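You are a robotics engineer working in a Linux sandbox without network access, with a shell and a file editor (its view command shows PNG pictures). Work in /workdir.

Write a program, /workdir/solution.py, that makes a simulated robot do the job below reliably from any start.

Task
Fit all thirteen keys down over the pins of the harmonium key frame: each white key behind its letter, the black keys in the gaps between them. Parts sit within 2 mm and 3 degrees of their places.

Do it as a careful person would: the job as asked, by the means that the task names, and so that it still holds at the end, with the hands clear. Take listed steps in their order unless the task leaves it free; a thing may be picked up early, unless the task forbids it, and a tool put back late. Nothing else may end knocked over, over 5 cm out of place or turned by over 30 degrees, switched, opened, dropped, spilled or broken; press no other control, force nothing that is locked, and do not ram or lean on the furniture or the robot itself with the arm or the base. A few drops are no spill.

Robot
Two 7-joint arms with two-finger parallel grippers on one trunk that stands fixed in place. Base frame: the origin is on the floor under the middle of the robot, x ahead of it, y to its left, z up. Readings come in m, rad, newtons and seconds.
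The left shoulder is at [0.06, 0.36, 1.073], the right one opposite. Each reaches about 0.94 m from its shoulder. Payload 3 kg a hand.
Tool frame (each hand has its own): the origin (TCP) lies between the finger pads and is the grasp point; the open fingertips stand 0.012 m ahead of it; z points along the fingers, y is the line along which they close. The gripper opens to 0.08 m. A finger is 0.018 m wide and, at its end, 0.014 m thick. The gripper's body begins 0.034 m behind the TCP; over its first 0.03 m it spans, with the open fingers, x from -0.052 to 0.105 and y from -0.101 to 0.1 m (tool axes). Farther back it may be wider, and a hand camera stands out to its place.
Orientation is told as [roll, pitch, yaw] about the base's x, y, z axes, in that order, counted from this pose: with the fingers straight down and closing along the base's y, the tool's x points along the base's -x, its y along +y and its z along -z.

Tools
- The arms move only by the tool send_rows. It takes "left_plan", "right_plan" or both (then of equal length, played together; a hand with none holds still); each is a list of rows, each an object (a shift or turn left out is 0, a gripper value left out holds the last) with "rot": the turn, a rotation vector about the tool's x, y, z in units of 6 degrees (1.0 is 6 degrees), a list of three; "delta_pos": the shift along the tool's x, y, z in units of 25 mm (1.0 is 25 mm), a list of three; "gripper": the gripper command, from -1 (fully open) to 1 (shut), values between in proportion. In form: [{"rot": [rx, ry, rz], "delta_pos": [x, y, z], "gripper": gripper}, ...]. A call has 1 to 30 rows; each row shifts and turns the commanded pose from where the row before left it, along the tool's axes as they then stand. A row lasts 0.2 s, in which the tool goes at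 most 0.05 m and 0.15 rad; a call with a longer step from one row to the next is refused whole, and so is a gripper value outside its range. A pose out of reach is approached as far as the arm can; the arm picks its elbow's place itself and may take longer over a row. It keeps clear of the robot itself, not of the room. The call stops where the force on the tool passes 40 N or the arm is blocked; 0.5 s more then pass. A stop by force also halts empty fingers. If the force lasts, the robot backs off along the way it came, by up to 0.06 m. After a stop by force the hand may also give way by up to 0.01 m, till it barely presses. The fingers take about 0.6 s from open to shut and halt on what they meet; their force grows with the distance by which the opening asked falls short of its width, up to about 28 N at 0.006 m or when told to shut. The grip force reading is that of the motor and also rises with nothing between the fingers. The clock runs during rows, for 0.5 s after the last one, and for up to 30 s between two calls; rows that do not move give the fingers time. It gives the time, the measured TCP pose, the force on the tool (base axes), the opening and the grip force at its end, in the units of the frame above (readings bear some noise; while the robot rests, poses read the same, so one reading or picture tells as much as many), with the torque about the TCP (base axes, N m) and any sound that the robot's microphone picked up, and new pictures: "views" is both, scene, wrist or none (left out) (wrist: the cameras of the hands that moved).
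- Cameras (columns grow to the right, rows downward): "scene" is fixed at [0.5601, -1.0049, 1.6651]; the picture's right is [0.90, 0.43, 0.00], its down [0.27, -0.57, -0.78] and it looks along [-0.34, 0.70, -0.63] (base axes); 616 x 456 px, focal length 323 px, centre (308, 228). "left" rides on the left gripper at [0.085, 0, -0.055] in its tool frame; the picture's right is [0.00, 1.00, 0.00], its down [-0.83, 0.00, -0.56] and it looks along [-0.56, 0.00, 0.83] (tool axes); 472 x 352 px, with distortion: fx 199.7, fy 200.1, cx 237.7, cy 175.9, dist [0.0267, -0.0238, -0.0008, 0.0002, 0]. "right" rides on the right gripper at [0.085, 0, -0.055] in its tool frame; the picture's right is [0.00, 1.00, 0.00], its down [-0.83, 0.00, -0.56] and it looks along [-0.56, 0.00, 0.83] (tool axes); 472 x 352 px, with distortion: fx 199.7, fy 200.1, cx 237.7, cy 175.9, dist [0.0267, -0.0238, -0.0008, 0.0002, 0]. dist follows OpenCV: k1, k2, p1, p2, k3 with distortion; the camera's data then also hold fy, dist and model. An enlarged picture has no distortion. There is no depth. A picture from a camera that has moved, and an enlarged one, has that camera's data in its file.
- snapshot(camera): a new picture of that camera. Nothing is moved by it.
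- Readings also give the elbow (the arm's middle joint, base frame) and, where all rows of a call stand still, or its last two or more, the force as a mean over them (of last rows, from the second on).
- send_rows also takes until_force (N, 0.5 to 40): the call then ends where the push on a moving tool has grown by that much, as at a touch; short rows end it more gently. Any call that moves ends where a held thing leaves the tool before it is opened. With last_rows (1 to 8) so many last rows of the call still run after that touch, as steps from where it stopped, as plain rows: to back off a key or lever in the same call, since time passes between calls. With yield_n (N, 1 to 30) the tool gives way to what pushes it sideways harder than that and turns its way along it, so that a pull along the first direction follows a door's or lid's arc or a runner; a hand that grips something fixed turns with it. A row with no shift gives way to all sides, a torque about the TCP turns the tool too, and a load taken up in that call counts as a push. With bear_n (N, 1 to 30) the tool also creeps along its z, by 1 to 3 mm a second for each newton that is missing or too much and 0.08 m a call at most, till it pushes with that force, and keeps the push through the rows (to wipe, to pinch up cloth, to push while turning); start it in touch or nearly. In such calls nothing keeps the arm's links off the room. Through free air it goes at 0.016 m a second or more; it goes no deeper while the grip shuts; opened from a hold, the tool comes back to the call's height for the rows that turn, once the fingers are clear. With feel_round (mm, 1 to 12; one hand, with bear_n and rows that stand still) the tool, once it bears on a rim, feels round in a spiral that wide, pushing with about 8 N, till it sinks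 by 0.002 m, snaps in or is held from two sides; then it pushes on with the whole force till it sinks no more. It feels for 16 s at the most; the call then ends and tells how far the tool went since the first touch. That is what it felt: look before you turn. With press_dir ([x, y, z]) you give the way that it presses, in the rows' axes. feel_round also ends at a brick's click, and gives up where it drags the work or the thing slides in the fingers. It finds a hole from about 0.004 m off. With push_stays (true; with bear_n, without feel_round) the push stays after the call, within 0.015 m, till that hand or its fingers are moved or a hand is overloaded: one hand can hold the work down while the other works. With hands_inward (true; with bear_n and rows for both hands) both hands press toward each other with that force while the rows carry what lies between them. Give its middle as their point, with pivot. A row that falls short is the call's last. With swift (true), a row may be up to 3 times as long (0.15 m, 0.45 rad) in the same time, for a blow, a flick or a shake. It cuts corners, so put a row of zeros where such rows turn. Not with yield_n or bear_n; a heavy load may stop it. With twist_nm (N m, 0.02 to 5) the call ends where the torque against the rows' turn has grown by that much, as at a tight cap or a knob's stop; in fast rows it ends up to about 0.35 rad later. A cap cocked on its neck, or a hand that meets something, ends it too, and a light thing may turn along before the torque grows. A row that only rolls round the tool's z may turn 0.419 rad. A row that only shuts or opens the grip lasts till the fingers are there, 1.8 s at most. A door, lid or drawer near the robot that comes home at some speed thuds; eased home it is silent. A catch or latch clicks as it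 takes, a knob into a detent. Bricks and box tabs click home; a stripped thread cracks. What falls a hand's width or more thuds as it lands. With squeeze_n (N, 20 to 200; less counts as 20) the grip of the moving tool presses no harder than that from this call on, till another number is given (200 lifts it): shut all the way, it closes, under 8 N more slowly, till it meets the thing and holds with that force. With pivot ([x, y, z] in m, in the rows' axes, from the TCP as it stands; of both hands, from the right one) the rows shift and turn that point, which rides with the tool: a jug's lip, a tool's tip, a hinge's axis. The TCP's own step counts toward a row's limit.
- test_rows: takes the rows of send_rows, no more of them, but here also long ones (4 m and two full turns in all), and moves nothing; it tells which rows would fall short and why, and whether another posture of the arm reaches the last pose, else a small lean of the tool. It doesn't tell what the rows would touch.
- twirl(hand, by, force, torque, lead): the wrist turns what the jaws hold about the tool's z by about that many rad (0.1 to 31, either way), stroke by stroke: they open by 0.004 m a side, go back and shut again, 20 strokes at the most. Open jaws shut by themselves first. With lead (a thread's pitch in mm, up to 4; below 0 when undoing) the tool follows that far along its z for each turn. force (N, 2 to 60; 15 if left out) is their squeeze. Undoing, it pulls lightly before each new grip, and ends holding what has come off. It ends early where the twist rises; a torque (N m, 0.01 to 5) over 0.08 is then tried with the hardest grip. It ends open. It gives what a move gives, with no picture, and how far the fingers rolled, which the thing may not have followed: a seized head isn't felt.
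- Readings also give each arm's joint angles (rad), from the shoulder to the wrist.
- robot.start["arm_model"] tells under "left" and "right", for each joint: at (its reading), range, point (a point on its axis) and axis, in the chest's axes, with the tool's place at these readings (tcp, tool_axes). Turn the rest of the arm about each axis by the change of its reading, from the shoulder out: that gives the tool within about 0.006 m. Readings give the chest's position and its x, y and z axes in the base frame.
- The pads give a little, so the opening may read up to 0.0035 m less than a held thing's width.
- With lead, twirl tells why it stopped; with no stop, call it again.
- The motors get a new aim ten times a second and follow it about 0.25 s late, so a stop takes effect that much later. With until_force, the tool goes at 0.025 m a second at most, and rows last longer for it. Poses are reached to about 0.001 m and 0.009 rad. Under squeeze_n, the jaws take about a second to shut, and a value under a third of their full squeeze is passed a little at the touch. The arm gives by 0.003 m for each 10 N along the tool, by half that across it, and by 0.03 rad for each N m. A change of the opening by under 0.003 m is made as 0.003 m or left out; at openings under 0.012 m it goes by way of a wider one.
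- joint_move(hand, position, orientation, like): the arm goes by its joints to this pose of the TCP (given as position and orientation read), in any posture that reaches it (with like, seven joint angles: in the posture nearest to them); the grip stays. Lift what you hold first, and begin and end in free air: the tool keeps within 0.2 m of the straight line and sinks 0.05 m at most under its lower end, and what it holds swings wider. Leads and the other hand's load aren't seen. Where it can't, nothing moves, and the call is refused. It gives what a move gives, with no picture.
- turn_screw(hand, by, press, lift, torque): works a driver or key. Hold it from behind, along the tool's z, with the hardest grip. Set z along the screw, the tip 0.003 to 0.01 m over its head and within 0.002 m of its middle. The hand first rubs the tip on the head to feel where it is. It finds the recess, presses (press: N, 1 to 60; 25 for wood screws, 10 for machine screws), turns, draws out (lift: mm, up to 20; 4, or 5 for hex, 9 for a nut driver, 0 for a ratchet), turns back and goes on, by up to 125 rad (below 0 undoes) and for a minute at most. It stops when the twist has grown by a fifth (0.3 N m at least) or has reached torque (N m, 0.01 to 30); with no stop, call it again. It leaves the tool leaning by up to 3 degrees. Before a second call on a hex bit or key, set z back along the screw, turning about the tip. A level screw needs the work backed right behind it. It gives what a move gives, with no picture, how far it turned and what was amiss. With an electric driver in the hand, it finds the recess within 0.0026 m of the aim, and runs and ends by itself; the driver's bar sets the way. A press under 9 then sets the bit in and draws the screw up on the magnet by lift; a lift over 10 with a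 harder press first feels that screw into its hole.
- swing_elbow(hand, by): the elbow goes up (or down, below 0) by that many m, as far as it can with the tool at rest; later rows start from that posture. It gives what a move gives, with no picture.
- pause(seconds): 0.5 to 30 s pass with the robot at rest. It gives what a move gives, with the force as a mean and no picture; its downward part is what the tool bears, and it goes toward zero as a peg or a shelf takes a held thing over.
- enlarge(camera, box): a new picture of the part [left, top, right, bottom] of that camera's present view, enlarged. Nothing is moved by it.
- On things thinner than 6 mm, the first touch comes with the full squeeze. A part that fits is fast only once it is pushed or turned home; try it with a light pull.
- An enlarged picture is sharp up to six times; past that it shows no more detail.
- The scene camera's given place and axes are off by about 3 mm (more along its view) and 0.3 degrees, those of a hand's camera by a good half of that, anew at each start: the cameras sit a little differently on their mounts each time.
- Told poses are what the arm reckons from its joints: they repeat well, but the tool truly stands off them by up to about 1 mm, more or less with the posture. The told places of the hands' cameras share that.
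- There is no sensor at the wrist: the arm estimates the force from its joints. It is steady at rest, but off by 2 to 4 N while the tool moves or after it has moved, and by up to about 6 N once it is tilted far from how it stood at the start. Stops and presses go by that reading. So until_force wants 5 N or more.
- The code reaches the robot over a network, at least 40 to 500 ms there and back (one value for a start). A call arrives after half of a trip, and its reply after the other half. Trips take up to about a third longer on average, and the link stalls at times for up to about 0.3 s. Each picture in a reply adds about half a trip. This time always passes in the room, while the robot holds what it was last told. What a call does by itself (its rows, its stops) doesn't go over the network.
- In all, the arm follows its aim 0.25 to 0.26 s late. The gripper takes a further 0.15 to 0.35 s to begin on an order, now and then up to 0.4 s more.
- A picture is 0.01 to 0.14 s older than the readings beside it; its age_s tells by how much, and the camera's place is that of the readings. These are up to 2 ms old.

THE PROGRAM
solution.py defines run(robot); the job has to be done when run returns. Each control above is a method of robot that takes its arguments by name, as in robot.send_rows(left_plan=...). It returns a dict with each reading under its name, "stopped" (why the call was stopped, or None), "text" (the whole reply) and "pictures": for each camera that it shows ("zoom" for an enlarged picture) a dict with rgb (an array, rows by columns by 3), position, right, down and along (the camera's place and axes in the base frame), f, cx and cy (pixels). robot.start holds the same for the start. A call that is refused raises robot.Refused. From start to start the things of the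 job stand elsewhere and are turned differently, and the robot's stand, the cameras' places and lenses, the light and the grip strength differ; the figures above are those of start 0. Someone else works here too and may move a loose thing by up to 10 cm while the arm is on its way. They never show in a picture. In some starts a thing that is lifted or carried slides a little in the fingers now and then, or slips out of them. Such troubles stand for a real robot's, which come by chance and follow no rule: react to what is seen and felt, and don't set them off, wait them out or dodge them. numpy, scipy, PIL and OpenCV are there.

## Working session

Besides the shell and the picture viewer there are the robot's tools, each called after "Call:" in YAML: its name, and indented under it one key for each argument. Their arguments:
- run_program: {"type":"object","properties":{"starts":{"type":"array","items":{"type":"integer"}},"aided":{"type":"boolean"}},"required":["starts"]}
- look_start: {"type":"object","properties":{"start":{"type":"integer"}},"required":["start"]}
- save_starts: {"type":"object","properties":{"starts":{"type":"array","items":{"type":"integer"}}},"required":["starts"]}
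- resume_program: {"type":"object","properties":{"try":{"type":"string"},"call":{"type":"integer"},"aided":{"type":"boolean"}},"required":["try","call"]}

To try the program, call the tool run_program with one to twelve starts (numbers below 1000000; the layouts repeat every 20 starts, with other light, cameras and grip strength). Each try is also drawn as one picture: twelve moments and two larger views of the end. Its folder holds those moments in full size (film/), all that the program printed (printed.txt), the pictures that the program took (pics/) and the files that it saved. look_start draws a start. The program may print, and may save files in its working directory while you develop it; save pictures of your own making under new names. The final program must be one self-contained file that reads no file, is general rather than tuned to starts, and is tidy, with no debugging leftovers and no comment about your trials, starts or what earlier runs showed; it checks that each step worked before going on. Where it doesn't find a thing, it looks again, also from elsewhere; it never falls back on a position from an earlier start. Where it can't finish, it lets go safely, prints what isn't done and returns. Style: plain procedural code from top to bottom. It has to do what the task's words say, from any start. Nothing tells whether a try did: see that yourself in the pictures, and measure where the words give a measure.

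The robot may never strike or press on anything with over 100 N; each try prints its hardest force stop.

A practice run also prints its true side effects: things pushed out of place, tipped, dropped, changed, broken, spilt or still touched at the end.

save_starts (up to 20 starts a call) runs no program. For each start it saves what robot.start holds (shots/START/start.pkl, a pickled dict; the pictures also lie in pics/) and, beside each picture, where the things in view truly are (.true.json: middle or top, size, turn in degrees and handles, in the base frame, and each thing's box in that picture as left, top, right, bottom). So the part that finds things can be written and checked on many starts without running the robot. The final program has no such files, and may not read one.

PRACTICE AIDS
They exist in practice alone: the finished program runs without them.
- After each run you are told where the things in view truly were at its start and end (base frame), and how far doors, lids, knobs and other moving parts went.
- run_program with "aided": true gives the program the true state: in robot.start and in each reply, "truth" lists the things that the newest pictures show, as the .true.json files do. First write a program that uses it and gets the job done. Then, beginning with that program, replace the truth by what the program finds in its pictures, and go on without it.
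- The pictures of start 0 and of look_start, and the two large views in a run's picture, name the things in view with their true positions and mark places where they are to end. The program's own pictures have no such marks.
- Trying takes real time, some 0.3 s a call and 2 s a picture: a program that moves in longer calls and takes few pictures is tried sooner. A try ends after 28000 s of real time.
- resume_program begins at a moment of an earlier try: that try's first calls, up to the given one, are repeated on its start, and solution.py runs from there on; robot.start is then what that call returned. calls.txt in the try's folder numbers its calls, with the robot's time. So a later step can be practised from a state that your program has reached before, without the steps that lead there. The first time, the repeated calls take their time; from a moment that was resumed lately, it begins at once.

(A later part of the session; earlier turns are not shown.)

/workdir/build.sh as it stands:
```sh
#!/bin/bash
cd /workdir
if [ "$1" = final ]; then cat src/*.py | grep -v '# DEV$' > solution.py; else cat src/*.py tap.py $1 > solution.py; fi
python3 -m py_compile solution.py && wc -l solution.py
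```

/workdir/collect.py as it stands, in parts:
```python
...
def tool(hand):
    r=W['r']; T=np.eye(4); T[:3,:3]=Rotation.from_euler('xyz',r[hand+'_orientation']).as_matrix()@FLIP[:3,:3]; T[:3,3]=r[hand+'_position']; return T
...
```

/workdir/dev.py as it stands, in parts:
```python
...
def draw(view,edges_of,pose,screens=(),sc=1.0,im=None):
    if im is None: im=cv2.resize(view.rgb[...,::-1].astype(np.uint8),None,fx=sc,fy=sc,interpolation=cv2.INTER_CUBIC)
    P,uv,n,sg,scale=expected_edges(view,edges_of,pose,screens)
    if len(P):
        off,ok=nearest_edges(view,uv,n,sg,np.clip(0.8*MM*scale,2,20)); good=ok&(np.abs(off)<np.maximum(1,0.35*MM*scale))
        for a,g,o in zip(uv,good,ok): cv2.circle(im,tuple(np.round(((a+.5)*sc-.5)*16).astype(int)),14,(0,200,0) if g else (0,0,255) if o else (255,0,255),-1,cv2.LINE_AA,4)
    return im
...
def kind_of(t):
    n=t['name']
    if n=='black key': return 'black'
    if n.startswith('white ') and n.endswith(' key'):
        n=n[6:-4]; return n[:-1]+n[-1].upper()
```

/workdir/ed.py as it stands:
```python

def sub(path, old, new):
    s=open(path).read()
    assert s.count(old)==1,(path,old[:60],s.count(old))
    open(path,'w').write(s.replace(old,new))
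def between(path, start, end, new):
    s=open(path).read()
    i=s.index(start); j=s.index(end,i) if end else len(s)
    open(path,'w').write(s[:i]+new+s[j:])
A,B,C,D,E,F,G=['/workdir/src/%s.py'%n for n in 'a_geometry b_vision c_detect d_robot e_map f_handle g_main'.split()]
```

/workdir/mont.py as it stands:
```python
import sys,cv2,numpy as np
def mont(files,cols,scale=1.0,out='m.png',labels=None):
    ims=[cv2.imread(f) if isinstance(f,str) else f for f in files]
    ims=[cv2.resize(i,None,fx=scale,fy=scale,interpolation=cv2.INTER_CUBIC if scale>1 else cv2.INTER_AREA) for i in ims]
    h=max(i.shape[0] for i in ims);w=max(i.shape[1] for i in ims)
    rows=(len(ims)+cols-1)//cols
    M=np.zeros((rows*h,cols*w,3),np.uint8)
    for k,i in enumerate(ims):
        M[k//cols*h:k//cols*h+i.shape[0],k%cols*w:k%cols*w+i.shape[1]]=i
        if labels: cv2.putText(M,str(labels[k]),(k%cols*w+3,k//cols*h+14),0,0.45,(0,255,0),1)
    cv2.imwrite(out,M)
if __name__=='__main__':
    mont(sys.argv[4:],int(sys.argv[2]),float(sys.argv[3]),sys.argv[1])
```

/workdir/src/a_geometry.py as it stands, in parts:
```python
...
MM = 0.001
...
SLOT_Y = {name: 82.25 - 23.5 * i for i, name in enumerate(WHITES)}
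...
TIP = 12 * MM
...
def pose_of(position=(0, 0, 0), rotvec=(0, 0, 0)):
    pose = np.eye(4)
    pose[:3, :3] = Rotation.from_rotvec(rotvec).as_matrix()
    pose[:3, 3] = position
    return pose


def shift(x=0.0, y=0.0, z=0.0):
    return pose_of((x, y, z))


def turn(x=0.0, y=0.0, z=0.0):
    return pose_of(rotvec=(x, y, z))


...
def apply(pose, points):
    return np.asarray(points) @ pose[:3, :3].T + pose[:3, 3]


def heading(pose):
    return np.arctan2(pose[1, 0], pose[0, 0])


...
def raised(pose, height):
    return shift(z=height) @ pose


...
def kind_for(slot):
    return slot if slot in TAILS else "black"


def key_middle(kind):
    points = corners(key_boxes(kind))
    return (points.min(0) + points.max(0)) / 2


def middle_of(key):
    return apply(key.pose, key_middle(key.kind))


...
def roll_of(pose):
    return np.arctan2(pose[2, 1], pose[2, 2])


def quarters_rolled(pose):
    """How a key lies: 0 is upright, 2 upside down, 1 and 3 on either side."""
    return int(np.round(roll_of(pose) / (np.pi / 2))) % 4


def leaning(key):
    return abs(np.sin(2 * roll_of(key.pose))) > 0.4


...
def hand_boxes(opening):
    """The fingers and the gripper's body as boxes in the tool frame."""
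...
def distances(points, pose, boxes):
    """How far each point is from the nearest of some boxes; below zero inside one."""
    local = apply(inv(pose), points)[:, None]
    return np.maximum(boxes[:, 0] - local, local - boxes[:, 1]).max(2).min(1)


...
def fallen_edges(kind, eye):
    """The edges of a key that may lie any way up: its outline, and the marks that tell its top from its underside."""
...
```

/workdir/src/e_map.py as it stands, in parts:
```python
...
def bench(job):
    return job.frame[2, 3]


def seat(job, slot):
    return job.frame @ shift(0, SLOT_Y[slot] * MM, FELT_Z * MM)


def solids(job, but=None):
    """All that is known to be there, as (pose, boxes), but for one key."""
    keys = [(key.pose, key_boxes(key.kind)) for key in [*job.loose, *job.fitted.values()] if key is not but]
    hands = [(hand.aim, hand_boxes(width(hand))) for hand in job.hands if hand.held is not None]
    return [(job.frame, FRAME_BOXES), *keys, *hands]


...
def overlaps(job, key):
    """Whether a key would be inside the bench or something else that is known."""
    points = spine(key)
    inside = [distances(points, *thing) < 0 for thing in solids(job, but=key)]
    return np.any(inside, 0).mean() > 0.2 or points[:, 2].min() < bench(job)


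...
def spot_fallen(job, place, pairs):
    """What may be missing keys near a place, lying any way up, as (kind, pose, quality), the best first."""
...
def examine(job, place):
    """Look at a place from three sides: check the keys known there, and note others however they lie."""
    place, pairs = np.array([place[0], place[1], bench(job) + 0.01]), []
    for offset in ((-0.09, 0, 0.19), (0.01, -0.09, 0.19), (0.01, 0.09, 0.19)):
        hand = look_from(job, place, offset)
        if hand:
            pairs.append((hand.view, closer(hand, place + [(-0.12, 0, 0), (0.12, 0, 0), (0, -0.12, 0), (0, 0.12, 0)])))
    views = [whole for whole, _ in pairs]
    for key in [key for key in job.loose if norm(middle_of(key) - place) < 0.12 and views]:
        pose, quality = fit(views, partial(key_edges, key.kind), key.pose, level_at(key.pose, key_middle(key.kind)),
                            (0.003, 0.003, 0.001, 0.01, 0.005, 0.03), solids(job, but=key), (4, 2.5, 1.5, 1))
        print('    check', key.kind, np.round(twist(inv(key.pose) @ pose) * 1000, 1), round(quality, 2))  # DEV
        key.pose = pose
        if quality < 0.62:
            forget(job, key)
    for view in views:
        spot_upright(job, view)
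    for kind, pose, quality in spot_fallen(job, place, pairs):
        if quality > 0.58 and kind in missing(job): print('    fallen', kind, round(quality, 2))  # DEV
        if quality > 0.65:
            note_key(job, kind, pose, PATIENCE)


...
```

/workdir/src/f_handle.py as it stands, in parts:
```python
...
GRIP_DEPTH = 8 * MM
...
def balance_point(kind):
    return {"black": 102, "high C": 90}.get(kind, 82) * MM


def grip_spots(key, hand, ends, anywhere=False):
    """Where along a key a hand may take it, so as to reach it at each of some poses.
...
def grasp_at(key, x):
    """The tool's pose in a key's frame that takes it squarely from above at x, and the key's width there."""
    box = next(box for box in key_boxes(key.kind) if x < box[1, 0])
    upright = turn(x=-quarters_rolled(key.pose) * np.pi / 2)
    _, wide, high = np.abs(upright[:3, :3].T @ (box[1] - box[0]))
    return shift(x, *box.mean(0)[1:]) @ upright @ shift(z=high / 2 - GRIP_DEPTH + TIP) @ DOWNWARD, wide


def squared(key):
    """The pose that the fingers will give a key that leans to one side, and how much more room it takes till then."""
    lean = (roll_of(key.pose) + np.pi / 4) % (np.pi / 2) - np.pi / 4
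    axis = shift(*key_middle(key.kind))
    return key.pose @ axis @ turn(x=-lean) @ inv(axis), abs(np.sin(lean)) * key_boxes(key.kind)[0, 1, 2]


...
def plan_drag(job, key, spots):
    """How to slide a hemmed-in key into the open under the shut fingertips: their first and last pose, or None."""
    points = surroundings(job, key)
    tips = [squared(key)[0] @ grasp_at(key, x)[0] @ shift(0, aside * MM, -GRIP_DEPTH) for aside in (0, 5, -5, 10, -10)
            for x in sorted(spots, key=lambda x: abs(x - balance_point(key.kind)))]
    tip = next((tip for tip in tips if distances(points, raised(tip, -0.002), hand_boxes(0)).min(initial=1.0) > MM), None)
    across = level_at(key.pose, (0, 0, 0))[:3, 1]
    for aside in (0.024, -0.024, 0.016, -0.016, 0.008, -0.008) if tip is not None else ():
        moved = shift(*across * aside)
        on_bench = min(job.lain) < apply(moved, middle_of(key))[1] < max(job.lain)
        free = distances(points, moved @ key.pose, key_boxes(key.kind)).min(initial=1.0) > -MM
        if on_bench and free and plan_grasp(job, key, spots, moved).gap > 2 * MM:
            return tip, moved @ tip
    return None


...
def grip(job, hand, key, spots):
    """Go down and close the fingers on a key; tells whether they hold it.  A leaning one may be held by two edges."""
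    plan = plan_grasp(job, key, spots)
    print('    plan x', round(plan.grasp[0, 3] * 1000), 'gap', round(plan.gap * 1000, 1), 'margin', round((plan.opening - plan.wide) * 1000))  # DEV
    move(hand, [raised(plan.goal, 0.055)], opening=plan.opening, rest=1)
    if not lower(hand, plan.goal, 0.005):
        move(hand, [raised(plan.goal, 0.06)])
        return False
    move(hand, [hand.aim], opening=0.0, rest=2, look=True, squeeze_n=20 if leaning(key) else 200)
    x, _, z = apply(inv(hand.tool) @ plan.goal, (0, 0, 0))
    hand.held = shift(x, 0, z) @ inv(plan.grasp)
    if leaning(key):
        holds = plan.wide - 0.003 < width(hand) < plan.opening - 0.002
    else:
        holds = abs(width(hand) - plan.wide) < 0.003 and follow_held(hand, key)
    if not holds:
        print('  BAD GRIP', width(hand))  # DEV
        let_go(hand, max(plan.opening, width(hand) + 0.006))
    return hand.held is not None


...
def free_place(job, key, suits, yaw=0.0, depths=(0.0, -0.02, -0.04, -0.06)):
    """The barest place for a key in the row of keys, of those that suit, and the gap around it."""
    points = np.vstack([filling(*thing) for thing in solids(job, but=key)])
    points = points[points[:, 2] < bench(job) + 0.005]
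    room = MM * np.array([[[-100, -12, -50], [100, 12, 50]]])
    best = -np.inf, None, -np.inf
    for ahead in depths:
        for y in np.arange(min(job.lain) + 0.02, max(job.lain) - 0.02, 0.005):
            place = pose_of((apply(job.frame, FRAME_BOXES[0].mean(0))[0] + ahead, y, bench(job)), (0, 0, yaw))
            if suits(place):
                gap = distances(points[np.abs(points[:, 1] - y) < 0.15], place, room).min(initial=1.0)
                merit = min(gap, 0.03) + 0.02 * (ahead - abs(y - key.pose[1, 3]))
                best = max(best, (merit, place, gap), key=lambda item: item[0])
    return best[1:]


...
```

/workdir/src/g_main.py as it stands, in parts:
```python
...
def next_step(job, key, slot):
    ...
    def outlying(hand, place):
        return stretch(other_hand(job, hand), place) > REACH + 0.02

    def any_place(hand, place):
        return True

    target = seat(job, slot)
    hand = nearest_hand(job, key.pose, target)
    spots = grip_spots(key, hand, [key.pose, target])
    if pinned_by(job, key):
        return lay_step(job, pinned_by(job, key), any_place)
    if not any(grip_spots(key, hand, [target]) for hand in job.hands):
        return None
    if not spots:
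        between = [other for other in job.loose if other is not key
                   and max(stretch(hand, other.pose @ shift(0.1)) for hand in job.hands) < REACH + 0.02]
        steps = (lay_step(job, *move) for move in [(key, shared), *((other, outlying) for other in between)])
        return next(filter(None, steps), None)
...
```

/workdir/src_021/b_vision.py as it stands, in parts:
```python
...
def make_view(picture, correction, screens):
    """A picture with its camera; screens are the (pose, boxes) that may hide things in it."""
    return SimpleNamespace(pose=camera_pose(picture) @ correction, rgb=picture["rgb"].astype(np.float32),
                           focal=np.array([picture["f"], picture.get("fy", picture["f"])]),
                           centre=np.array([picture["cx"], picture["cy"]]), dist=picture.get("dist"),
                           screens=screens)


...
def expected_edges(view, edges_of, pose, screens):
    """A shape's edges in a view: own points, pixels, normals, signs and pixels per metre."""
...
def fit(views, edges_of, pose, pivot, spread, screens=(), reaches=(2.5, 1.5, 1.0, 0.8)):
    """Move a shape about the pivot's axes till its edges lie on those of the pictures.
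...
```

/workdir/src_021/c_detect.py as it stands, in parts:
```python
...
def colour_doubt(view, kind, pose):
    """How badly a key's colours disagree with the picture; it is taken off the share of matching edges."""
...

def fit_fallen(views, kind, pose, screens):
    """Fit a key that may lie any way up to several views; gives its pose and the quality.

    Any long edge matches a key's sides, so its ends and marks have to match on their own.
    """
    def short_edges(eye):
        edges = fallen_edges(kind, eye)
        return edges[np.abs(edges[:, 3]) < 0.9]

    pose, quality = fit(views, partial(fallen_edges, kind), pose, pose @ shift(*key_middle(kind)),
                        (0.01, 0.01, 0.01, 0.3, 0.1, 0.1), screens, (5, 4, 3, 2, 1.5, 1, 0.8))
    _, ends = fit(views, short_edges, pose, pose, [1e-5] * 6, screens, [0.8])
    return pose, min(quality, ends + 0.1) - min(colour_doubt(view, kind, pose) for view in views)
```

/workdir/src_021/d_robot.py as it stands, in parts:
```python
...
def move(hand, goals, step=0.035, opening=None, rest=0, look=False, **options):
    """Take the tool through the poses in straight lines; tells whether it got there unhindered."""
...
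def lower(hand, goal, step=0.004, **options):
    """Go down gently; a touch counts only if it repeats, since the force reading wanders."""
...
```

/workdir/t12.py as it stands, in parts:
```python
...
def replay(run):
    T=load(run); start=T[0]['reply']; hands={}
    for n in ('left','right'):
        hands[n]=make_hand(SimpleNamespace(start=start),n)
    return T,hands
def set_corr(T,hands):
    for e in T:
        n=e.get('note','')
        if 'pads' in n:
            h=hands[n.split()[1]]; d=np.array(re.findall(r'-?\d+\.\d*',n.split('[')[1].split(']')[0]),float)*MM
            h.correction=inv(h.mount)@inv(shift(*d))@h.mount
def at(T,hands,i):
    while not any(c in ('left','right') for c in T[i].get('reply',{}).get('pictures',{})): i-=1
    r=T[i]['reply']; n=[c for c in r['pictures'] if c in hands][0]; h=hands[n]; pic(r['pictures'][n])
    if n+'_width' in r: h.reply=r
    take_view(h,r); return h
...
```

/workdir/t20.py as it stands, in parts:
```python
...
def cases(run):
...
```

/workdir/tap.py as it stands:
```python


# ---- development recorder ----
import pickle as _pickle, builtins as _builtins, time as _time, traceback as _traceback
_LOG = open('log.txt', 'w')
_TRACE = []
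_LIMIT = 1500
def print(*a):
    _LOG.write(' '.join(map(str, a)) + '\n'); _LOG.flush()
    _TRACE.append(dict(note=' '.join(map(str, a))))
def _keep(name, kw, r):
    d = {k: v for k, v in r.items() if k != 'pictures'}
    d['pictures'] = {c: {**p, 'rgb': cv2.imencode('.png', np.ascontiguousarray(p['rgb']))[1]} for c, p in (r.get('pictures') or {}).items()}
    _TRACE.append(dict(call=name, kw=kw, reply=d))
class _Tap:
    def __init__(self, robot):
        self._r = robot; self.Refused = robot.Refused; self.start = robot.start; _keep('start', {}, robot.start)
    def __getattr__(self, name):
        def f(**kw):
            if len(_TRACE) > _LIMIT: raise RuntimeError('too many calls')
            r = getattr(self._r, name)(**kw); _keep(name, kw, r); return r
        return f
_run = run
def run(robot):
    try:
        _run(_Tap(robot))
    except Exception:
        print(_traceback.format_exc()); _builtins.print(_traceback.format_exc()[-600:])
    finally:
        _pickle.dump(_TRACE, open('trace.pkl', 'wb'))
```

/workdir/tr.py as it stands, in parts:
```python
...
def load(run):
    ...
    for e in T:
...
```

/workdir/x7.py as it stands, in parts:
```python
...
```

View /workdir/v/a.png

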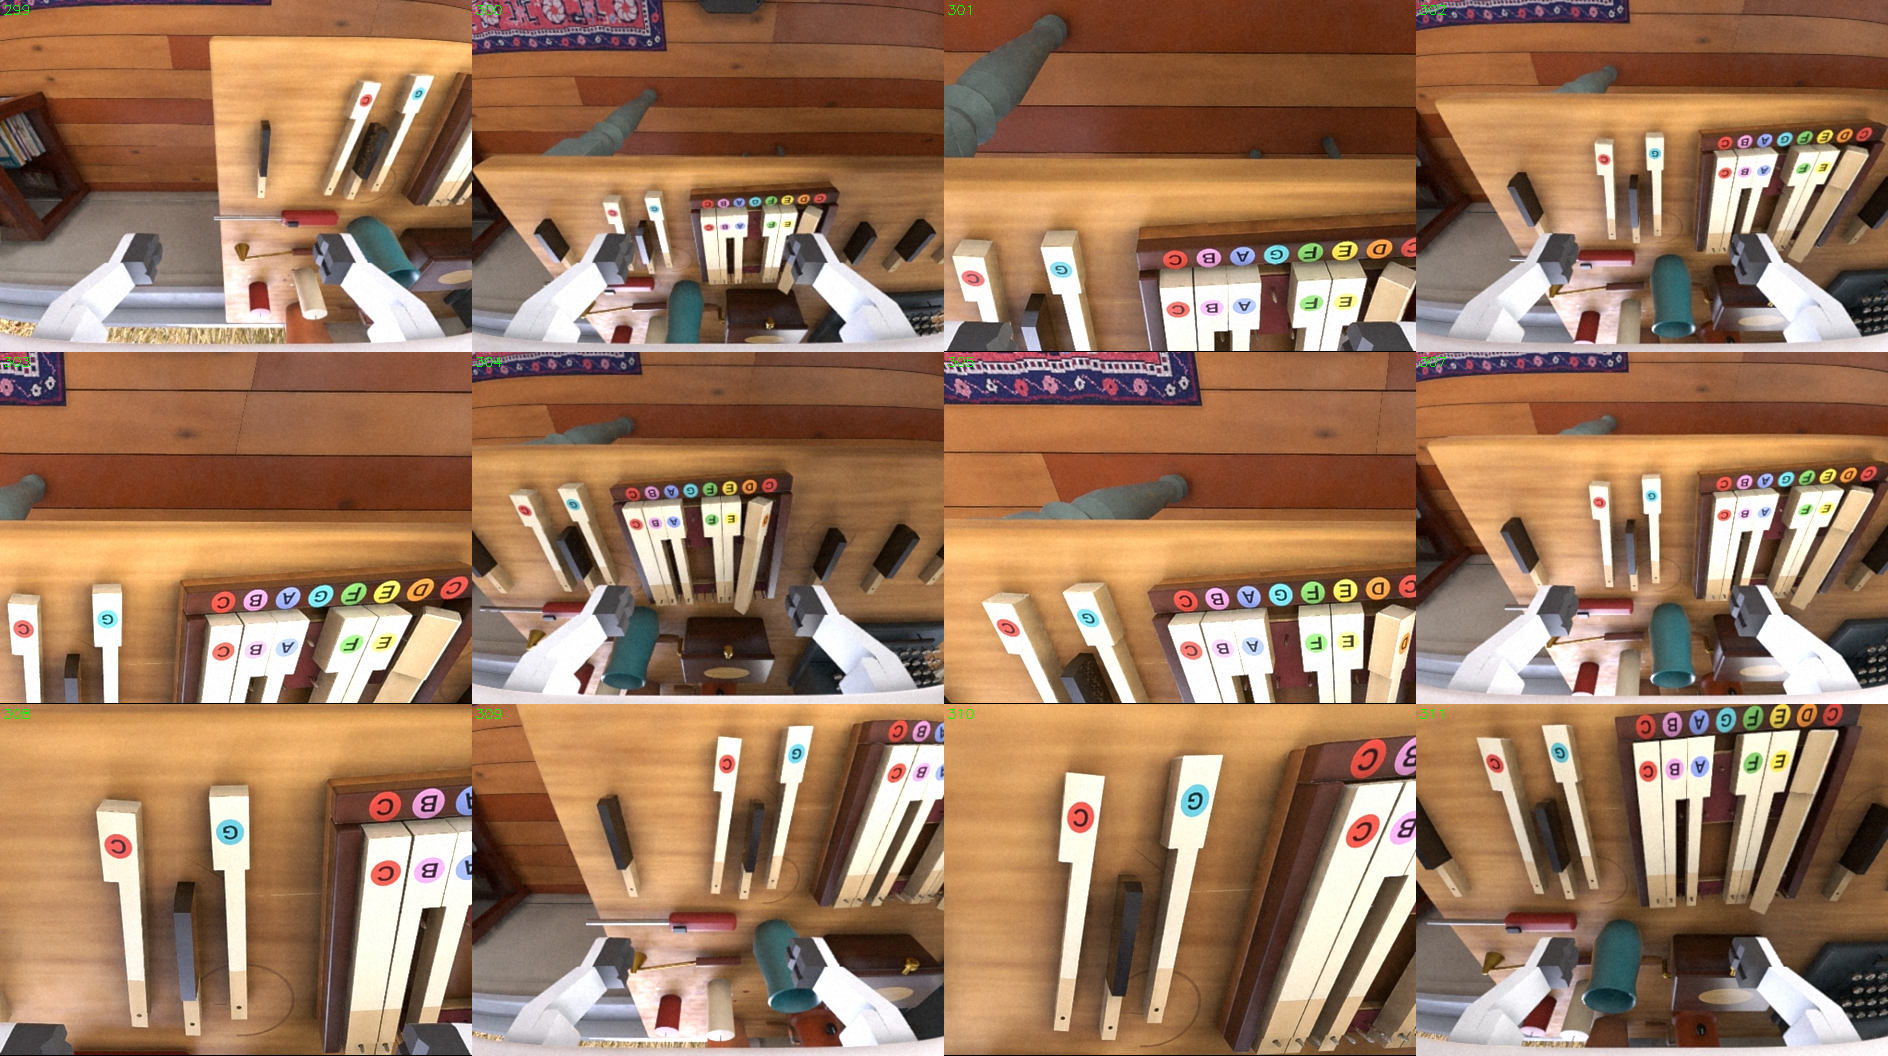

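```bash
cd /workdir && cat t12.py t20.py; grep -n "fallen D" runs/022_start21/log.txt | head -20
```

```text
from dev import *
import sys,re,builtins
# draws in-hand fits whose note matches
def replay(run):
    T=load(run); start=T[0]['reply']; hands={}
    for n in ('left','right'):
        hands[n]=make_hand(SimpleNamespace(start=start),n)
    return T,hands
def set_corr(T,hands):
    for e in T:
        n=e.get('note','')
        if 'pads' in n:
            h=hands[n.split()[1]]; d=np.array(re.findall(r'-?\d+\.\d*',n.split('[')[1].split(']')[0]),float)*MM
            h.correction=inv(h.mount)@inv(shift(*d))@h.mount
def at(T,hands,i):
    while not any(c in ('left','right') for c in T[i].get('reply',{}).get('pictures',{})): i-=1
    r=T[i]['reply']; n=[c for c in r['pictures'] if c in hands][0]; h=hands[n]; pic(r['pictures'][n])
    if n+'_width' in r: h.reply=r
    take_view(h,r); return h
if __name__=='__main__':
    T,hands=replay(sys.argv[1]); set_corr(T,hands); ims=[]
    for i,e in enumerate(T):
        n=e.get('note','')
        if n.startswith('STEP'): kind=re.match(r'STEP (low C|high C|\w+)',n).group(1)
        if 'plan x' in n: x=int(n.split()[2])*MM
        if n.strip().startswith('held') and 'sharp' not in n and max(map(float,n.split('[')[2].split(']')[0].split(',')))<float(sys.argv[2]):
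            h=at(T,hands,i); key=SimpleNamespace(kind=kind,pose=np.eye(4)); h.held=inv(grasp_at(key,x)[0])
            pose,q=fit([h.view],partial(key_edges,kind),h.tool@h.held,h.tool,(0.002,1e-4,.001,1e-4,.02,1e-4),reaches=(1.5,1,.7,.6))
            print(i,kind,n,round(q,2)); ims.append(draw(h.view,partial(key_edges,kind),pose,sc=2.5)[:,390:790])
    mont(ims[:4],4,1,'v/a.png')
from t12 import *
import time
def truth_frame(T):
    for e in T:
        for t in e.get('reply',{}).get('truth') or []:
            if 'frame' in t['name']:
                return pose_of((t['centre'][0],t['centre'][1],0.8),(0,0,np.radians(t['yaw']+90)))@shift(-0.087)
def cases(run):
    T,hands=replay(run); set_corr(T,hands); frame=truth_frame(T); fitted=[]
    for i,e in enumerate(T):
        n=e.get('note','')
        if n.startswith('STEP'): m=re.match(r'STEP (low C|high C|\w+) (low C|high C|[\w#]+)',n); kind,slot=m.groups()
        if n.strip().startswith('seated') and float(n.split()[-1])>0.7: fitted.append(slot)
        if 'FORCED DROP' in n:
            job=SimpleNamespace(hands=list(hands.values()),frame=frame,loose=[],fitted={},lain=[],failed=[])
            for s in fitted: job.fitted[s]=SimpleNamespace(kind=kind_for(s),pose=seat(job,s))
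            j=i-1
            while 'reply' not in T[j] or not T[j]['reply'].get('left_width'): j-=1
            hn='left' if 'left_plan' in T[j]['kw'] else 'right'
            k=j
            while T[k]['reply'].get(hn+'_width',0)<0.03: k-=1
            tool=told_pose(T[k]['reply'],hn)
            x=[int(e['note'].split()[2]) for e in T[:i] if 'plan x' in e.get('note','')][-1]*MM
            key=SimpleNamespace(kind=kind,pose=np.eye(4)); key.pose=raised(tool,0.03)@inv(grasp_at(key,x)[0])
            pairs=[]; j=i
            while len(pairs)<3:
                j+=1; r=T[j].get('reply',{})
                if any(c in hands for c in r.get('pictures',{})):
                    h=at(T,hands,j); z=T[j+1].get('reply',{}).get('pictures',{}).get('zoom')
                    pairs.append((h.view,make_view(pic(z),h.correction,h.view.screens) if z else h.view))
                    tr=[t for t in r.get('truth') or [] if 'key' in t['name'] and 'frame' not in t['name'] and 'type' not in t['name'] and t['centre'][2]>0.83 and (kind=='black')==('black' in t['name']) and (kind=='black' or kind.lower()+' key' in t['name'])]
            yield i,job,key,pairs,tr
if __name__=='__main__':
  for run in ('019_start0','019_start21','019_start108'):
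    for i,job,key,pairs,tr in cases(run):
        print(run,i,key.kind,list(job.fitted),np.round(middle_of(key),3),[(t['centre'],t['yaw'],t.get('tilt')) for t in tr])
        for w,c in pairs: print('   bars',[(d,np.round(b[:2,3],3).tolist()) for d,b in strange_bars(job,w) if d==(key.kind=='black') and norm(b[:2,3]-middle_of(key)[:2])<.11])
        views=[c for _,c in pairs]; t0=time.time()
        for w,c in pairs:
            bar=level_at(key.pose,key_middle(key.kind)); bar[2,3]=bench(job)+0.03
            poses=[p for p in guess_fallen(views,c,key.kind,bar) if not overlaps(job,SimpleNamespace(kind=key.kind,pose=p))]
            fits=[fit_fallen(views,key.kind,p,solids(job)) for p in poses[:8]]
            if fits:
                p,q=max(fits,key=lambda f:f[1]); print('   hint',round(q,2),np.round(apply(p,key_middle(key.kind)),3),round(np.degrees(roll_of(p))),round(time.time()-t0))
122:    fallen D 0.6
123:    fallen D 0.59
124:    fallen D 0.6
212:    fallen D 0.6
213:    fallen D 0.6
280:    fallen D 0.67
281:    fallen D 0.66
282:    fallen D 0.6
341:    fallen D 0.66
342:    fallen D 0.66
343:    fallen D 0.61
344:    fallen D 0.6
345:    fallen D 0.58
478:    fallen D 0.68
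479:    fallen D 0.68
480:    fallen D 0.59
553:    fallen D 0.69
554:    fallen D 0.6
555:    fallen D 0.6
556:    fallen D 0.58
```

```bash
cd /workdir && cat dev.py | head -40; cat > t24.py <<'E'
from t20 import *
run=sys.argv[1]; nth=int(sys.argv[2])
for n,(i,job,key,pairs,tr) in enumerate(cases(run)):
    if n!=nth: continue
    print(run,i,key.kind,list(job.fitted),np.round(middle_of(key),3),[(t['centre'],t['yaw'],t.get('tilt')) for t in tr])
    job.loose=[SimpleNamespace(kind=kind_for(s),pose=shift(5)) for s in SLOT_Y if s not in job.fitted and kind_for(s)!=key.kind]
    place=middle_of(key); place[2]=bench(job)+.01
    S=spot_fallen(job,place,pairs)
    for k,p,q in S[:8]: print(k,round(q,2),np.round(apply(p,key_middle(k)),3),round(np.degrees(heading(p))),round(np.degrees(roll_of(p))),overlaps(job,SimpleNamespace(kind=k,pose=p)))
    k,p,q=S[0]
    ims=[draw(c,partial(fallen_edges,k),p,sc=1.3) for _,c in pairs]
    mont(ims,3,1,'v/a.png')
E
python3 t24.py 022_start21 1
```

```text
import glob,os
os.chdir('/workdir')
exec(''.join(open(f).read() for f in sorted(glob.glob('/workdir/src/*.py'))))
from tr import load,pic
from mont import mont
np.set_printoptions(precision=2,suppress=True,linewidth=200)
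def tool_of(r,h):
    T=shift(*r[h+'_position']); T[:3,:3]=Rotation.from_euler('xyz',r[h+'_orientation']).as_matrix()@DOWNWARD[:3,:3]; return T
def draw(view,edges_of,pose,screens=(),sc=1.0,im=None):
    if im is None: im=cv2.resize(view.rgb[...,::-1].astype(np.uint8),None,fx=sc,fy=sc,interpolation=cv2.INTER_CUBIC)
    P,uv,n,sg,scale=expected_edges(view,edges_of,pose,screens)
    if len(P):
        off,ok=nearest_edges(view,uv,n,sg,np.clip(0.8*MM*scale,2,20)); good=ok&(np.abs(off)<np.maximum(1,0.35*MM*scale))
        for a,g,o in zip(uv,good,ok): cv2.circle(im,tuple(np.round(((a+.5)*sc-.5)*16).astype(int)),14,(0,200,0) if g else (0,0,255) if o else (255,0,255),-1,cv2.LINE_AA,4)
    return im
def truth_pose(t):
    dx=0.0865 if 'frame' in t['name'] else 0.120 if 'black' in t['name'] else 0.0945
    return pose_of([*t['centre'][:2],0.8],[0,0,np.radians(t['yaw']+90)])@shift(-dx)
def kind_of(t):
    n=t['name']
    if n=='black key': return 'black'
    if n.startswith('white ') and n.endswith(' key'):
        n=n[6:-4]; return n[:-1]+n[-1].upper()
022_start21 270 D ['A', 'B', 'high C', 'E', 'F'] [0.61 0.06 0.95] [([0.608, 0.066, 0.85], -98.0, 50)]
D 0.71 [0.61 0.07 0.85] -3 -51 False
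D 0.58 [0.61 0.07 0.85] -3 129 False
D 0.57 [0.61 0.07 0.85] -3 -51 False
D 0.57 [0.61 0.07 0.85] -3 -51 False
D 0.56 [0.61 0.07 0.85] -3 132 False
D 0.56 [0.61 0.07 0.85] -3 132 False
D 0.55 [0.61 0.07 0.85] -3 130 False
D 0.54 [0.61 0.07 0.85] -3 132 False
```

View /workdir/v/a.png

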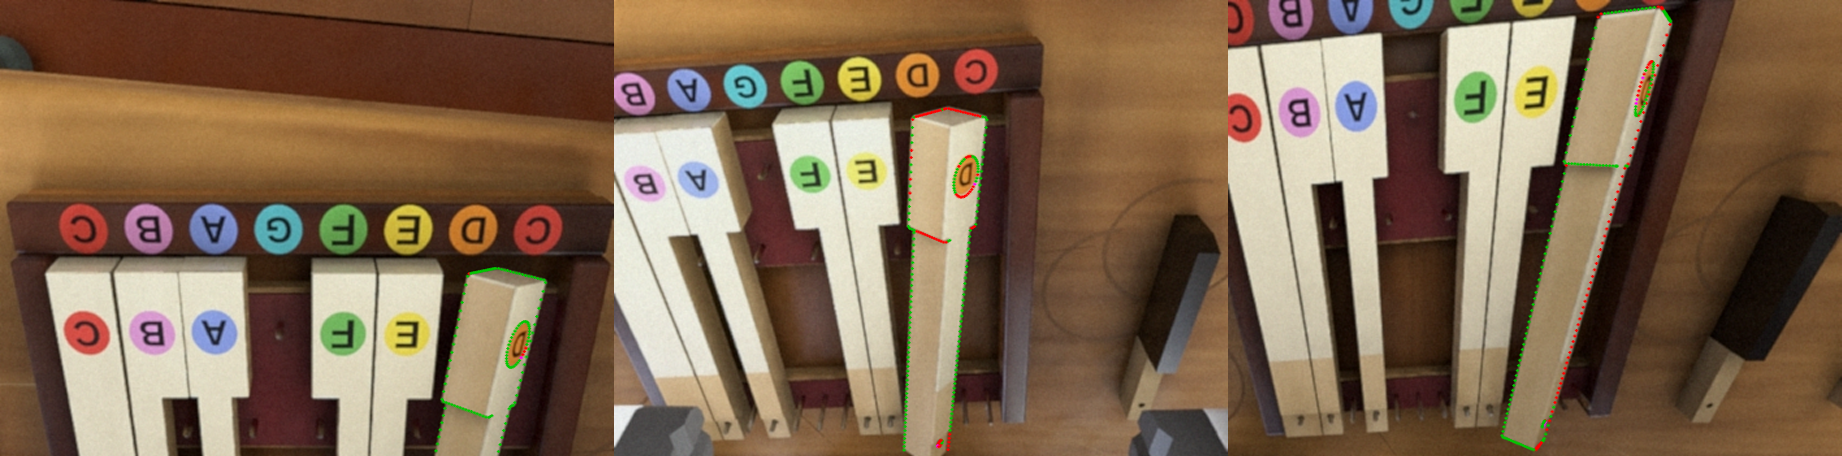

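```bash
cd /workdir && nproc && ls runs | sed 's/_start.*//' | uniq -c | tr '\n' ' '; grep -c "SLIPPED OUT" runs/02[012]*/log.txt runs/01[5-9]*/log.txt | tr '\n' ' '; head -c 1200 t23.py; echo; head -c 1500 t21.py
```

```text
2
      1 002       1 003       1 004       1 005       1 006       1 007       8 008      10 009       1 010       6 011       1 012       1 013       6 014       6 015       3 016       1 017       6 018       3 019      10 020       6 021       6 022 runs/020_start200/log.txt:1 runs/020_start201/log.txt:0 runs/020_start202/log.txt:0 runs/020_start203/log.txt:0 runs/020_start204/log.txt:0 runs/020_start205/log.txt:0 runs/020_start206/log.txt:1 runs/020_start207/log.txt:0 runs/020_start208/log.txt:0 runs/020_start209/log.txt:0 runs/021_start0/log.txt:4 runs/021_start108/log.txt:7 runs/021_start109/log.txt:4 runs/021_start21/log.txt:4 runs/021_start44/log.txt:7 runs/021_start93/log.txt:3 runs/022_start108/log.txt:5 runs/022_start109/log.txt:3 runs/022_start15/log.txt:3 runs/022_start21/log.txt:3 runs/022_start44/log.txt:4 runs/022_start93/log.txt:3 runs/015_start0/log.txt:0 runs/015_start115/log.txt:0 runs/015_start21/log.txt:0 runs/015_start44/log.txt:0 runs/015_start66/log.txt:0 runs/015_start93/log.txt:0 runs/016_start0/log.txt:7 runs/016_start21/log.txt:7 runs/016_start44/log.txt:8 runs/017_start0/log.txt:0 runs/018_start102/log.txt:7 runs/018_start103/log.txt:8 runs/018_start105/log.txt:7 runs/018_start108/log.txt:7 runs/018_start116/log.txt:8 runs/018_start119/log.txt:8 runs/019_start0/log.txt:3 runs/019_start108/log.txt:3 runs/019_start21/log.txt:2 from t12 import *
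T,hands=replay('020_start200'); set_corr(T,hands)
h=at(T,hands,36); frame=pose_of((0.659,-0.055,0.8),(0,0,np.radians(-1.3)))@shift(-0.087)
frame,q=fit([h.view],dot_edges,search([h.view],dot_edges,frame,frame,(0.009,0.009,0,0,0,0.04))[0],frame,(0.005,0.005,0.002,0.004,0.002,0.02)); print(q)
im=cv2.resize(h.view.rgb[...,::-1].astype(np.uint8),None,fx=3,fy=3,interpolation=cv2.INTER_CUBIC)
for s,y in SLOT_Y.items():
    for x,top,yy in ((26 if s in TAILS else 68,41,y),(176,53,y+(np.mean(TAILS[s]) if s in TAILS else 0))):
        for z,c in ((27,(0,255,0)),(top,(0,255,255))):
            u=project(h.view,apply(frame,MM*np.array([[x,yy,z]])))[0]; cv2.circle(im,tuple(((u+.5)*3).astype(int)),3,c,-1)
cv2.imwrite('v/a.png',im[300:,850:])

from t20 import *
i,job,key,pairs,tr=next(cases('019_start21'))
views=[c for _,c in pairs]
bar=level_at(key.pose,key_middle(key.kind)); bar[2,3]=bench(job)+0.03
poses=guess_fallen(views,views[0],key.kind,bar)
fits=[fit_fallen(views,key.kind,p,solids(job)) for p in poses[:8]]
print([round(q,2) for p,q in fits])
p,q=max(fits,key=lambda f:f[1])
print(fit(views,partial(fallen_edges,'F'),p,p,[1e-5]*6,solids(job),[0.8])[1],[colour_doubt(v,'F',p) for v in views],apply(p,key_middle('F')),np.degrees(roll_of(p)))
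mont([draw(v,partial(fallen_edges,'F'),p,solids(job),sc=1.3) for v in views],3,1,'v/a.png')
```

```bash
cd /workdir && cat > t25.py <<'E'
from t12 import *
import pickle
def cases(run):
    T,hands=replay(run); set_corr(T,hands); fitted=[]; frame=None
    for i,e in enumerate(T):
        n=e.get('note','')
        for t in e.get('reply',{}).get('truth') or []:
            if 'frame' in t['name']: frame=pose_of((t['centre'][0],t['centre'][1],0.8),(0,0,np.radians(t['yaw']+90)))@shift(-0.087)
        if n.startswith('STEP'): m=re.match(r'STEP (low C|high C|\w+) (low C|high C|[\w#]+)',n); kind,slot=m.groups()
        if n.strip().startswith('seated') and float(n.split()[-1])>0.7: fitted.append(slot)
        if 'SLIPPED OUT' in n:
            job=SimpleNamespace(hands=list(hands.values()),frame=frame,loose=[],fitted={},lain=[],failed=[])
            for s in fitted:
                if s in SLOT_Y: job.fitted[s]=SimpleNamespace(kind=kind_for(s),pose=seat(job,s))
            pairs=[]; j=i; tr=[]; tools=[]
            while len(pairs)<3 and j<len(T)-2:
                j+=1; r=T[j].get('reply',{})
                if any(c in hands for c in r.get('pictures',{})):
                    h=at(T,hands,j)
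                    if h.tool[2,3]>1.03 or h.tool[2,3]<0.98: continue
                    z=T[j+1].get('reply',{}).get('pictures',{}).get('zoom')
                    pairs.append((h.view,make_view(pic(z),h.correction,h.view.screens) if z else h.view)); tools.append(h.tool[:3,3])
                    tr+=[t for t in r.get('truth') or [] if kind_of(t)==kind]
            if len(pairs)==3:
                place=(tools[1]+tools[2])/2-(0.01,0,0); place[2]=0.81
                job.loose=[SimpleNamespace(kind=kind_for(s),pose=shift(5)) for s in SLOT_Y if s not in job.fitted and kind_for(s)!=kind]
                yield i,job,kind,place,pairs,tr
if __name__=='__main__':
  out=[]
  for run in sys.argv[2:]:
    for i,job,kind,place,pairs,tr in cases(run):
        S=spot_fallen(job,place,pairs); job.hands=[]
        out.append((run,i,job,kind,place,[c for _,c in pairs],tr,S))
        print(run,i,kind,[round(q,2) for _,_,q in S[:4]],flush=True)
  pickle.dump(out,open(sys.argv[1],'wb'))
E
(python3 t25.py f1.pkl 022_start21 022_start44 022_start93 022_start108 022_start109 022_start15 > v/f1.txt 2>&1 &) ; timeout 570 python3 t25.py f2.pkl 021_start0 021_start21 021_start44 021_start93 021_start108 021_start109 > v/f2.txt 2>&1; cat v/f1.txt v/f2.txt
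```

```text
022_start21 119 G [0.89, 0.66, 0.66, 0.62]
022_start21 271 D [0.59, 0.59, 0.59, 0.56]
022_start21 936 black [0.64, 0.63, 0.48, 0.47]
022_start44 119 G [0.77, 0.76, 0.57, 0.57]
022_start44 434 D [0.9, 0.9, 0.9, 0.9]
022_start44 530 low C [0.96, 0.96, 0.96, 0.49]
022_start44 1286 black [0.91, 0.9, 0.9, 0.7]
022_start93 117 G [0.92, 0.92, 0.92, 0.54]
022_start93 247 D [0.91, 0.91, 0.87, 0.87]
022_start93 494 black [0.89, 0.66, 0.61, 0.57]
022_start108 124 E [0.95, 0.95, 0.95, 0.95]
022_start108 215 B [0.96, 0.96, 0.96, 0.77]
022_start108 248 B [0.88, 0.88, 0.88, 0.86]
022_start108 284 A [0.97, 0.97, 0.97, 0.97]
022_start108 568 black [0.89, 0.89, 0.89, 0.89]
022_start109 118 G [0.87, 0.87, 0.87, 0.87]
022_start109 249 D [0.9, 0.9, 0.9, 0.9]
022_start109 512 black [0.92, 0.92, 0.92, 0.92]
022_start15 117 B [1.0, 1.0, 1.0, 1.0]
022_start15 249 high C [0.93, 0.93, 0.93, 0.83]
022_start15 471 black [0.55, 0.44, 0.42, 0.4]
021_start0 118 G [0.97, 0.97, 0.97, 0.96]
021_start0 235 F [0.95, 0.95, 0.7, 0.51]
021_start0 323 E [0.88, 0.88, 0.88, 0.88]
021_start0 452 D [0.78, 0.78, 0.78, 0.72]
021_start21 119 G [0.83, 0.83, 0.83, 0.83]
021_start21 204 E [0.7, 0.7, 0.7, 0.56]
021_start21 349 F [0.65, 0.65, 0.65, 0.52]
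021_start21 609 low C [0.8, 0.78, 0.78, 0.63]
021_start44 115 G [0.94, 0.94, 0.94, 0.94]
021_start44 145 G [0.8, 0.8, 0.57, 0.57]
021_start44 243 F [0.95, 0.95, 0.95, 0.95]
021_start44 405 low C [0.96, 0.96, 0.96, 0.75]
021_start44 576 black [0.48, 0.48, 0.47, 0.45]
021_start44 658 black [0.86, 0.85, 0.85, 0.85]
021_start44 759 black [0.55, 0.47, 0.44, 0.43]
021_start93 117 G [0.95, 0.7, 0.67, 0.66]
021_start93 215 D [0.93, 0.93, 0.86, 0.86]
021_start108 119 E [0.85, 0.85, 0.85, 0.79]
021_start108 155 high C [0.99, 0.99, 0.99, 0.99]
021_start108 249 B [0.84, 0.77, 0.76, 0.71]
021_start108 505 B [0.91, 0.9, 0.61, 0.61]
021_start108 541 B [0.37, 0.31]
021_start108 772 high C [0.96, 0.93, 0.93, 0.93]
021_start108 948 high C [0.98, 0.98, 0.97, 0.97]
021_start109 118 G [0.94, 0.94, 0.94, 0.94]
021_start109 245 E [0.95, 0.95, 0.95, 0.95]
```

```bash
cd /workdir && ls -la f1.pkl f2.pkl; cat > t26.py <<'E'
from t12 import *
import pickle
def rescore(views,kind,pose,screens,s):
    def short_edges(eye):
        edges = fallen_edges(kind, eye)
        return edges[np.abs(edges[:, 3]) < 0.9]
    qs=[];es=[]
    for view in views:
        p,q=fit([view],partial(fallen_edges,kind),pose,pose,[s]*3+[1e-5]*3,screens,(1.5,1,0.8))
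        qs.append(q); es.append(fit([view],short_edges,p,p,[1e-5]*6,screens,[0.8])[1])
    return min(np.mean(qs),np.mean(es)+0.1)-min(colour_doubt(v,kind,pose) for v in views)
for f in sys.argv[1:]:
  for run,i,job,kind,place,views,tr,S in pickle.load(open(f,'rb')):
    if not S: continue
    R=[]
    for k,p,q in S[:14]:
        c=apply(p,key_middle(k)); tilt=np.degrees(np.arccos(p[2,2]))
        ok=any(norm(c-t['centre'])<0.012 and abs(tilt-t.get('tilt',0))<15 and abs((np.degrees(heading(p))-90-t['yaw']+180)%360-180)<20 for t in tr)
        R.append((ok,q,rescore(views,k,p,solids(job),0.001)))
    R=np.array(R); g=R[R[:,0]>0]; b=R[R[:,0]==0]
    print(run,i,kind,'true',g[:,1:].max(0) if len(g) else None,'false',b[:,1:].max(0) if len(b) else None)
E
timeout 570 python3 t26.py f1.pkl
```

```text
-rw-r--r-- 1 agent agent 125554978 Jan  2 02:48 f1.pkl
022_start21 119 G true [0.89 0.95] false [0.66 0.75]
022_start21 271 D true [0.59 0.94] false [0.59 0.83]
022_start21 936 black true [0.64 0.86] false [0.48 0.62]
022_start44 119 G true [0.77 0.96] false [0.57 0.69]
022_start44 434 D true [0.9  0.98] false [0.76 0.88]
022_start44 530 low C true [0.96 0.96] false [0.49 0.57]
022_start44 1286 black true None false [0.91 0.92]
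022_start93 117 G true [0.92 0.91] false [0.54 0.61]
022_start93 247 D true [0.91 0.93] false [0.87 0.81]
022_start93 494 black true [0.89 0.9 ] false [0.66 0.66]
022_start108 124 E true [0.95 0.95] false [0.68 0.69]
022_start108 215 B true [0.96 0.96] false [0.77 0.76]
022_start108 248 B true [0.86 0.87] false [0.88 0.88]
022_start108 284 A true [0.97 0.97] false [0.68 0.69]
022_start108 568 black true [0.89 0.92] false [0.72 0.71]
022_start109 118 G true [0.87 0.96] false [0.55 0.57]
022_start109 249 D true [0.9  0.91] false [0.8  0.81]
022_start109 512 black true [0.92 0.96] false [0.69 0.66]
022_start15 117 B true [1. 1.] false [0.54 0.56]
022_start15 249 high C true [0.93 0.94] false [0.83 0.86]
022_start15 471 black true None false [0.55 0.54]ls: cannot access 'f2.pkl': No such file or directory
```

```bash
cd /workdir && python3 - <<'E'
exec(open('ed.py').read())
between(C,'def fit_fallen(',None,'''def fit_fallen(views, kind, pose, screens):
    """Fit a key that may lie any way up to several views; gives its pose and the quality.

    Each view is judged apart, as it may be off by a millimetre or so.  Any long edge
    matches a key's sides, so its ends and marks have to match on their own.
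    """
    def short_edges(eye):
        edges = edges_of(eye)
        return edges[np.abs(edges[:, 3]) < 0.9]

    edges_of, shares, counts = partial(fallen_edges, kind), [], []
    pose, _ = fit(views, edges_of, pose, pose @ shift(*key_middle(kind)),
                  (0.01, 0.01, 0.01, 0.3, 0.1, 0.1), screens, (5, 4, 3, 2, 1.5, 1))
    for view in views:
        at, whole = fit([view], edges_of, pose, pose, [MM] * 3 + [1e-5] * 3, screens, (1.5, 1, 0.8))
        shares.append((whole, fit([view], short_edges, at, at, [1e-5] * 6, screens, [0.8])[1] + 0.1))
        counts.append(1 + len(expected_edges(view, edges_of, at, screens)[0]))
    return pose, np.average(shares, 0, counts).min() - min(colour_doubt(view, kind, pose) for view in views)


''')
sub(E,'''        if quality > 0.65:
            note_key''','''        if quality > 0.7:
            note_key''')
sub(F,'''    if not lower(hand, plan.goal, 0.005):
        move(hand, [raised(plan.goal, 0.06)])
        return False
''','''    if not lower(hand, plan.goal, 0.005):
        if not leaning(key) or hand.aim[2, 3] > plan.goal[2, 3] + 0.014:
            move(hand, [raised(plan.goal, 0.06)])
            return False
        move(hand, [raised(hand.aim, -0.002)])
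''')
sub(F,'''    """Go down and close the fingers on a key; tells whether they hold it.  A leaning one may be held by two edges."""
''','''    """Go down and close the fingers on a key; tells whether they hold it.

    A leaning key is taken as low as the fingers get, and may be held by two edges.
    """
''')
sub(F,'''    tips = [squared(key)[0] @ grasp_at(key, x)[0] @ shift(0, aside * MM, -GRIP_DEPTH) for aside in (0, 5, -5, 10, -10)
            for x in sorted(spots, key=lambda x: abs(x - balance_point(key.kind)))]
    tip = next((tip for tip in tips if distances(points, raised(tip, -0.002), hand_boxes(0)).min(initial=1.0) > MM), None)
''','''    tips = (squared(key)[0] @ grasp_at(key, x)[0] @ shift(0, aside, TIP - GRIP_DEPTH) @ turn(x=tilt) @ shift(z=-TIP)
            for tilt in (0, 0.25, -0.25) for aside in MM * np.array([0, 5, -5, 10, -10])
            for x in sorted(spots, key=lambda x: abs(x - balance_point(key.kind))))
    tip = next((tip for tip in tips if distances(points, tip, hand_boxes(0)).min(initial=1.0) > 2 * MM), None)
''')
sub(F,'''    """The barest place for a key in the row of keys, of those that suit, and the gap around it."""
''','''    """The barest place for a key in the row of keys, of those that suit, and the gap around it.

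    A key on its side lies so low that the gripper's body wants room as well.
    """
    ample = 0.09 if quarters_rolled(key.pose) else 0.03
''')
sub(F,'merit = min(gap, 0.03) + 0.02','merit = min(gap, ample) + 0.02')
sub(G,'''    spots = grip_spots(key, hand, [key.pose, target])
''','''    spots = grip_spots(key, hand, [key.pose, target], anywhere=leaning(key))
''')
E
tail -30 src/c_detect.py | head -8; cat > t26.py <<'E'
from t12 import *
import pickle
for f in sys.argv[1:]:
  for run,i,job,kind,place,views,tr,S in pickle.load(open(f,'rb')):
    if not S: continue
    R=[]
    for k,p,q in S[:8]:
        p,q2=fit_fallen(views,k,p,solids(job))
        c=apply(p,key_middle(k)); tilt=np.degrees(np.arccos(p[2,2]))
        ok=any(norm(c-t['centre'])<0.012 and abs(tilt-t.get('tilt',0))<15 and abs((np.degrees(heading(p))-90-t['yaw']+180)%360-180)<20 for t in tr)
        R.append((ok,q,q2))
    R=np.array(R); g=R[R[:,0]>0]; b=R[R[:,0]==0]
    print(run,i,kind,'true',g[:,1:].max(0) if len(g) else None,'false',b[:,1:].max(0) if len(b) else None)
E
timeout 570 python3 t26.py f1.pkl
```

```text
    guesses = []
    for flip, roll in itertools.product((0, np.pi), np.arange(8) * np.pi / 4):
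        axis = bar @ shift(z=0.02) @ turn(z=flip)
        pose, _ = search([view], edges_of, axis @ turn(x=roll) @ to_key, axis, (0.064, 0.009, 0, 0, 0, 0.08), 3 * MM)
        depths = along_sight(view.pose[:3, 3], pose @ inv(to_key), rises) @ to_key
        pose, _ = best_of(views, edges_of, pose, depths, 2.5 * MM)
        guesses.append(search(views, edges_of, pose, pose @ inv(to_key), (0.03, 0, 0, 0, 0, 0), 2 * MM))
    return [pose for pose, _ in sorted(guesses, key=lambda guess: -guess[1])]
022_start21 119 G true [0.89 0.95] false [0.66 0.74]
022_start21 271 D true [0.59 0.94] false [0.59 0.84]
022_start21 936 black true [0.64 0.89] false [0.48 0.62]
022_start44 119 G true [0.77 0.96] false [0.57 0.69]
022_start44 434 D true [0.9  0.98] false [0.76 0.88]
022_start44 530 low C true [0.96 0.96] false [0.49 0.53]
022_start44 1286 black true None false [0.91 0.92]
022_start93 117 G true [0.92 0.92] false [0.54 0.59]
022_start93 247 D true [0.91 0.93] false [0.87 0.81]
022_start93 494 black true [0.89 0.9 ] false [0.66 0.66]
022_start108 124 E true [0.95 0.95] false [0.68 0.68]
022_start108 215 B true [0.96 0.96] false [0.77 0.77]
022_start108 248 B true [0.86 0.88] false [0.88 0.88]
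022_start108 284 A true [0.97 0.97] false None
022_start108 568 black true [0.89 0.92] false [0.72 0.69]
022_start109 118 G true [0.87 0.95] false None
022_start109 249 D true [0.9  0.91] false None
022_start109 512 black true [0.92 0.95] false [0.69 0.7 ]
022_start15 117 B true [1. 1.] false None
022_start15 249 high C true [0.93 0.94] false [0.83 0.85]
022_start15 471 black true None false [0.55 0.55]
```

```bash
cd /workdir && python3 - <<'E'
exec(open('ed.py').read())
sub(F,'''    tip = next((tip for tip in tips if distances(points, tip, hand_boxes(0)).min(initial=1.0) > 2 * MM), None)
''','''    tips = (tip for tip in tips if distances(points, raised(tip, -0.002), hand_boxes(0)).min(initial=1.0) > MM)
    tip = next(tips, None)
''')
E
rm -f f1.pkl; ./build.sh x7.py; du -sh runs; df -h /workdir | tail -1
```

```text
1465 solution.py
9.8G	runs
/dev/vda        252G   13G   70G  15% /
```

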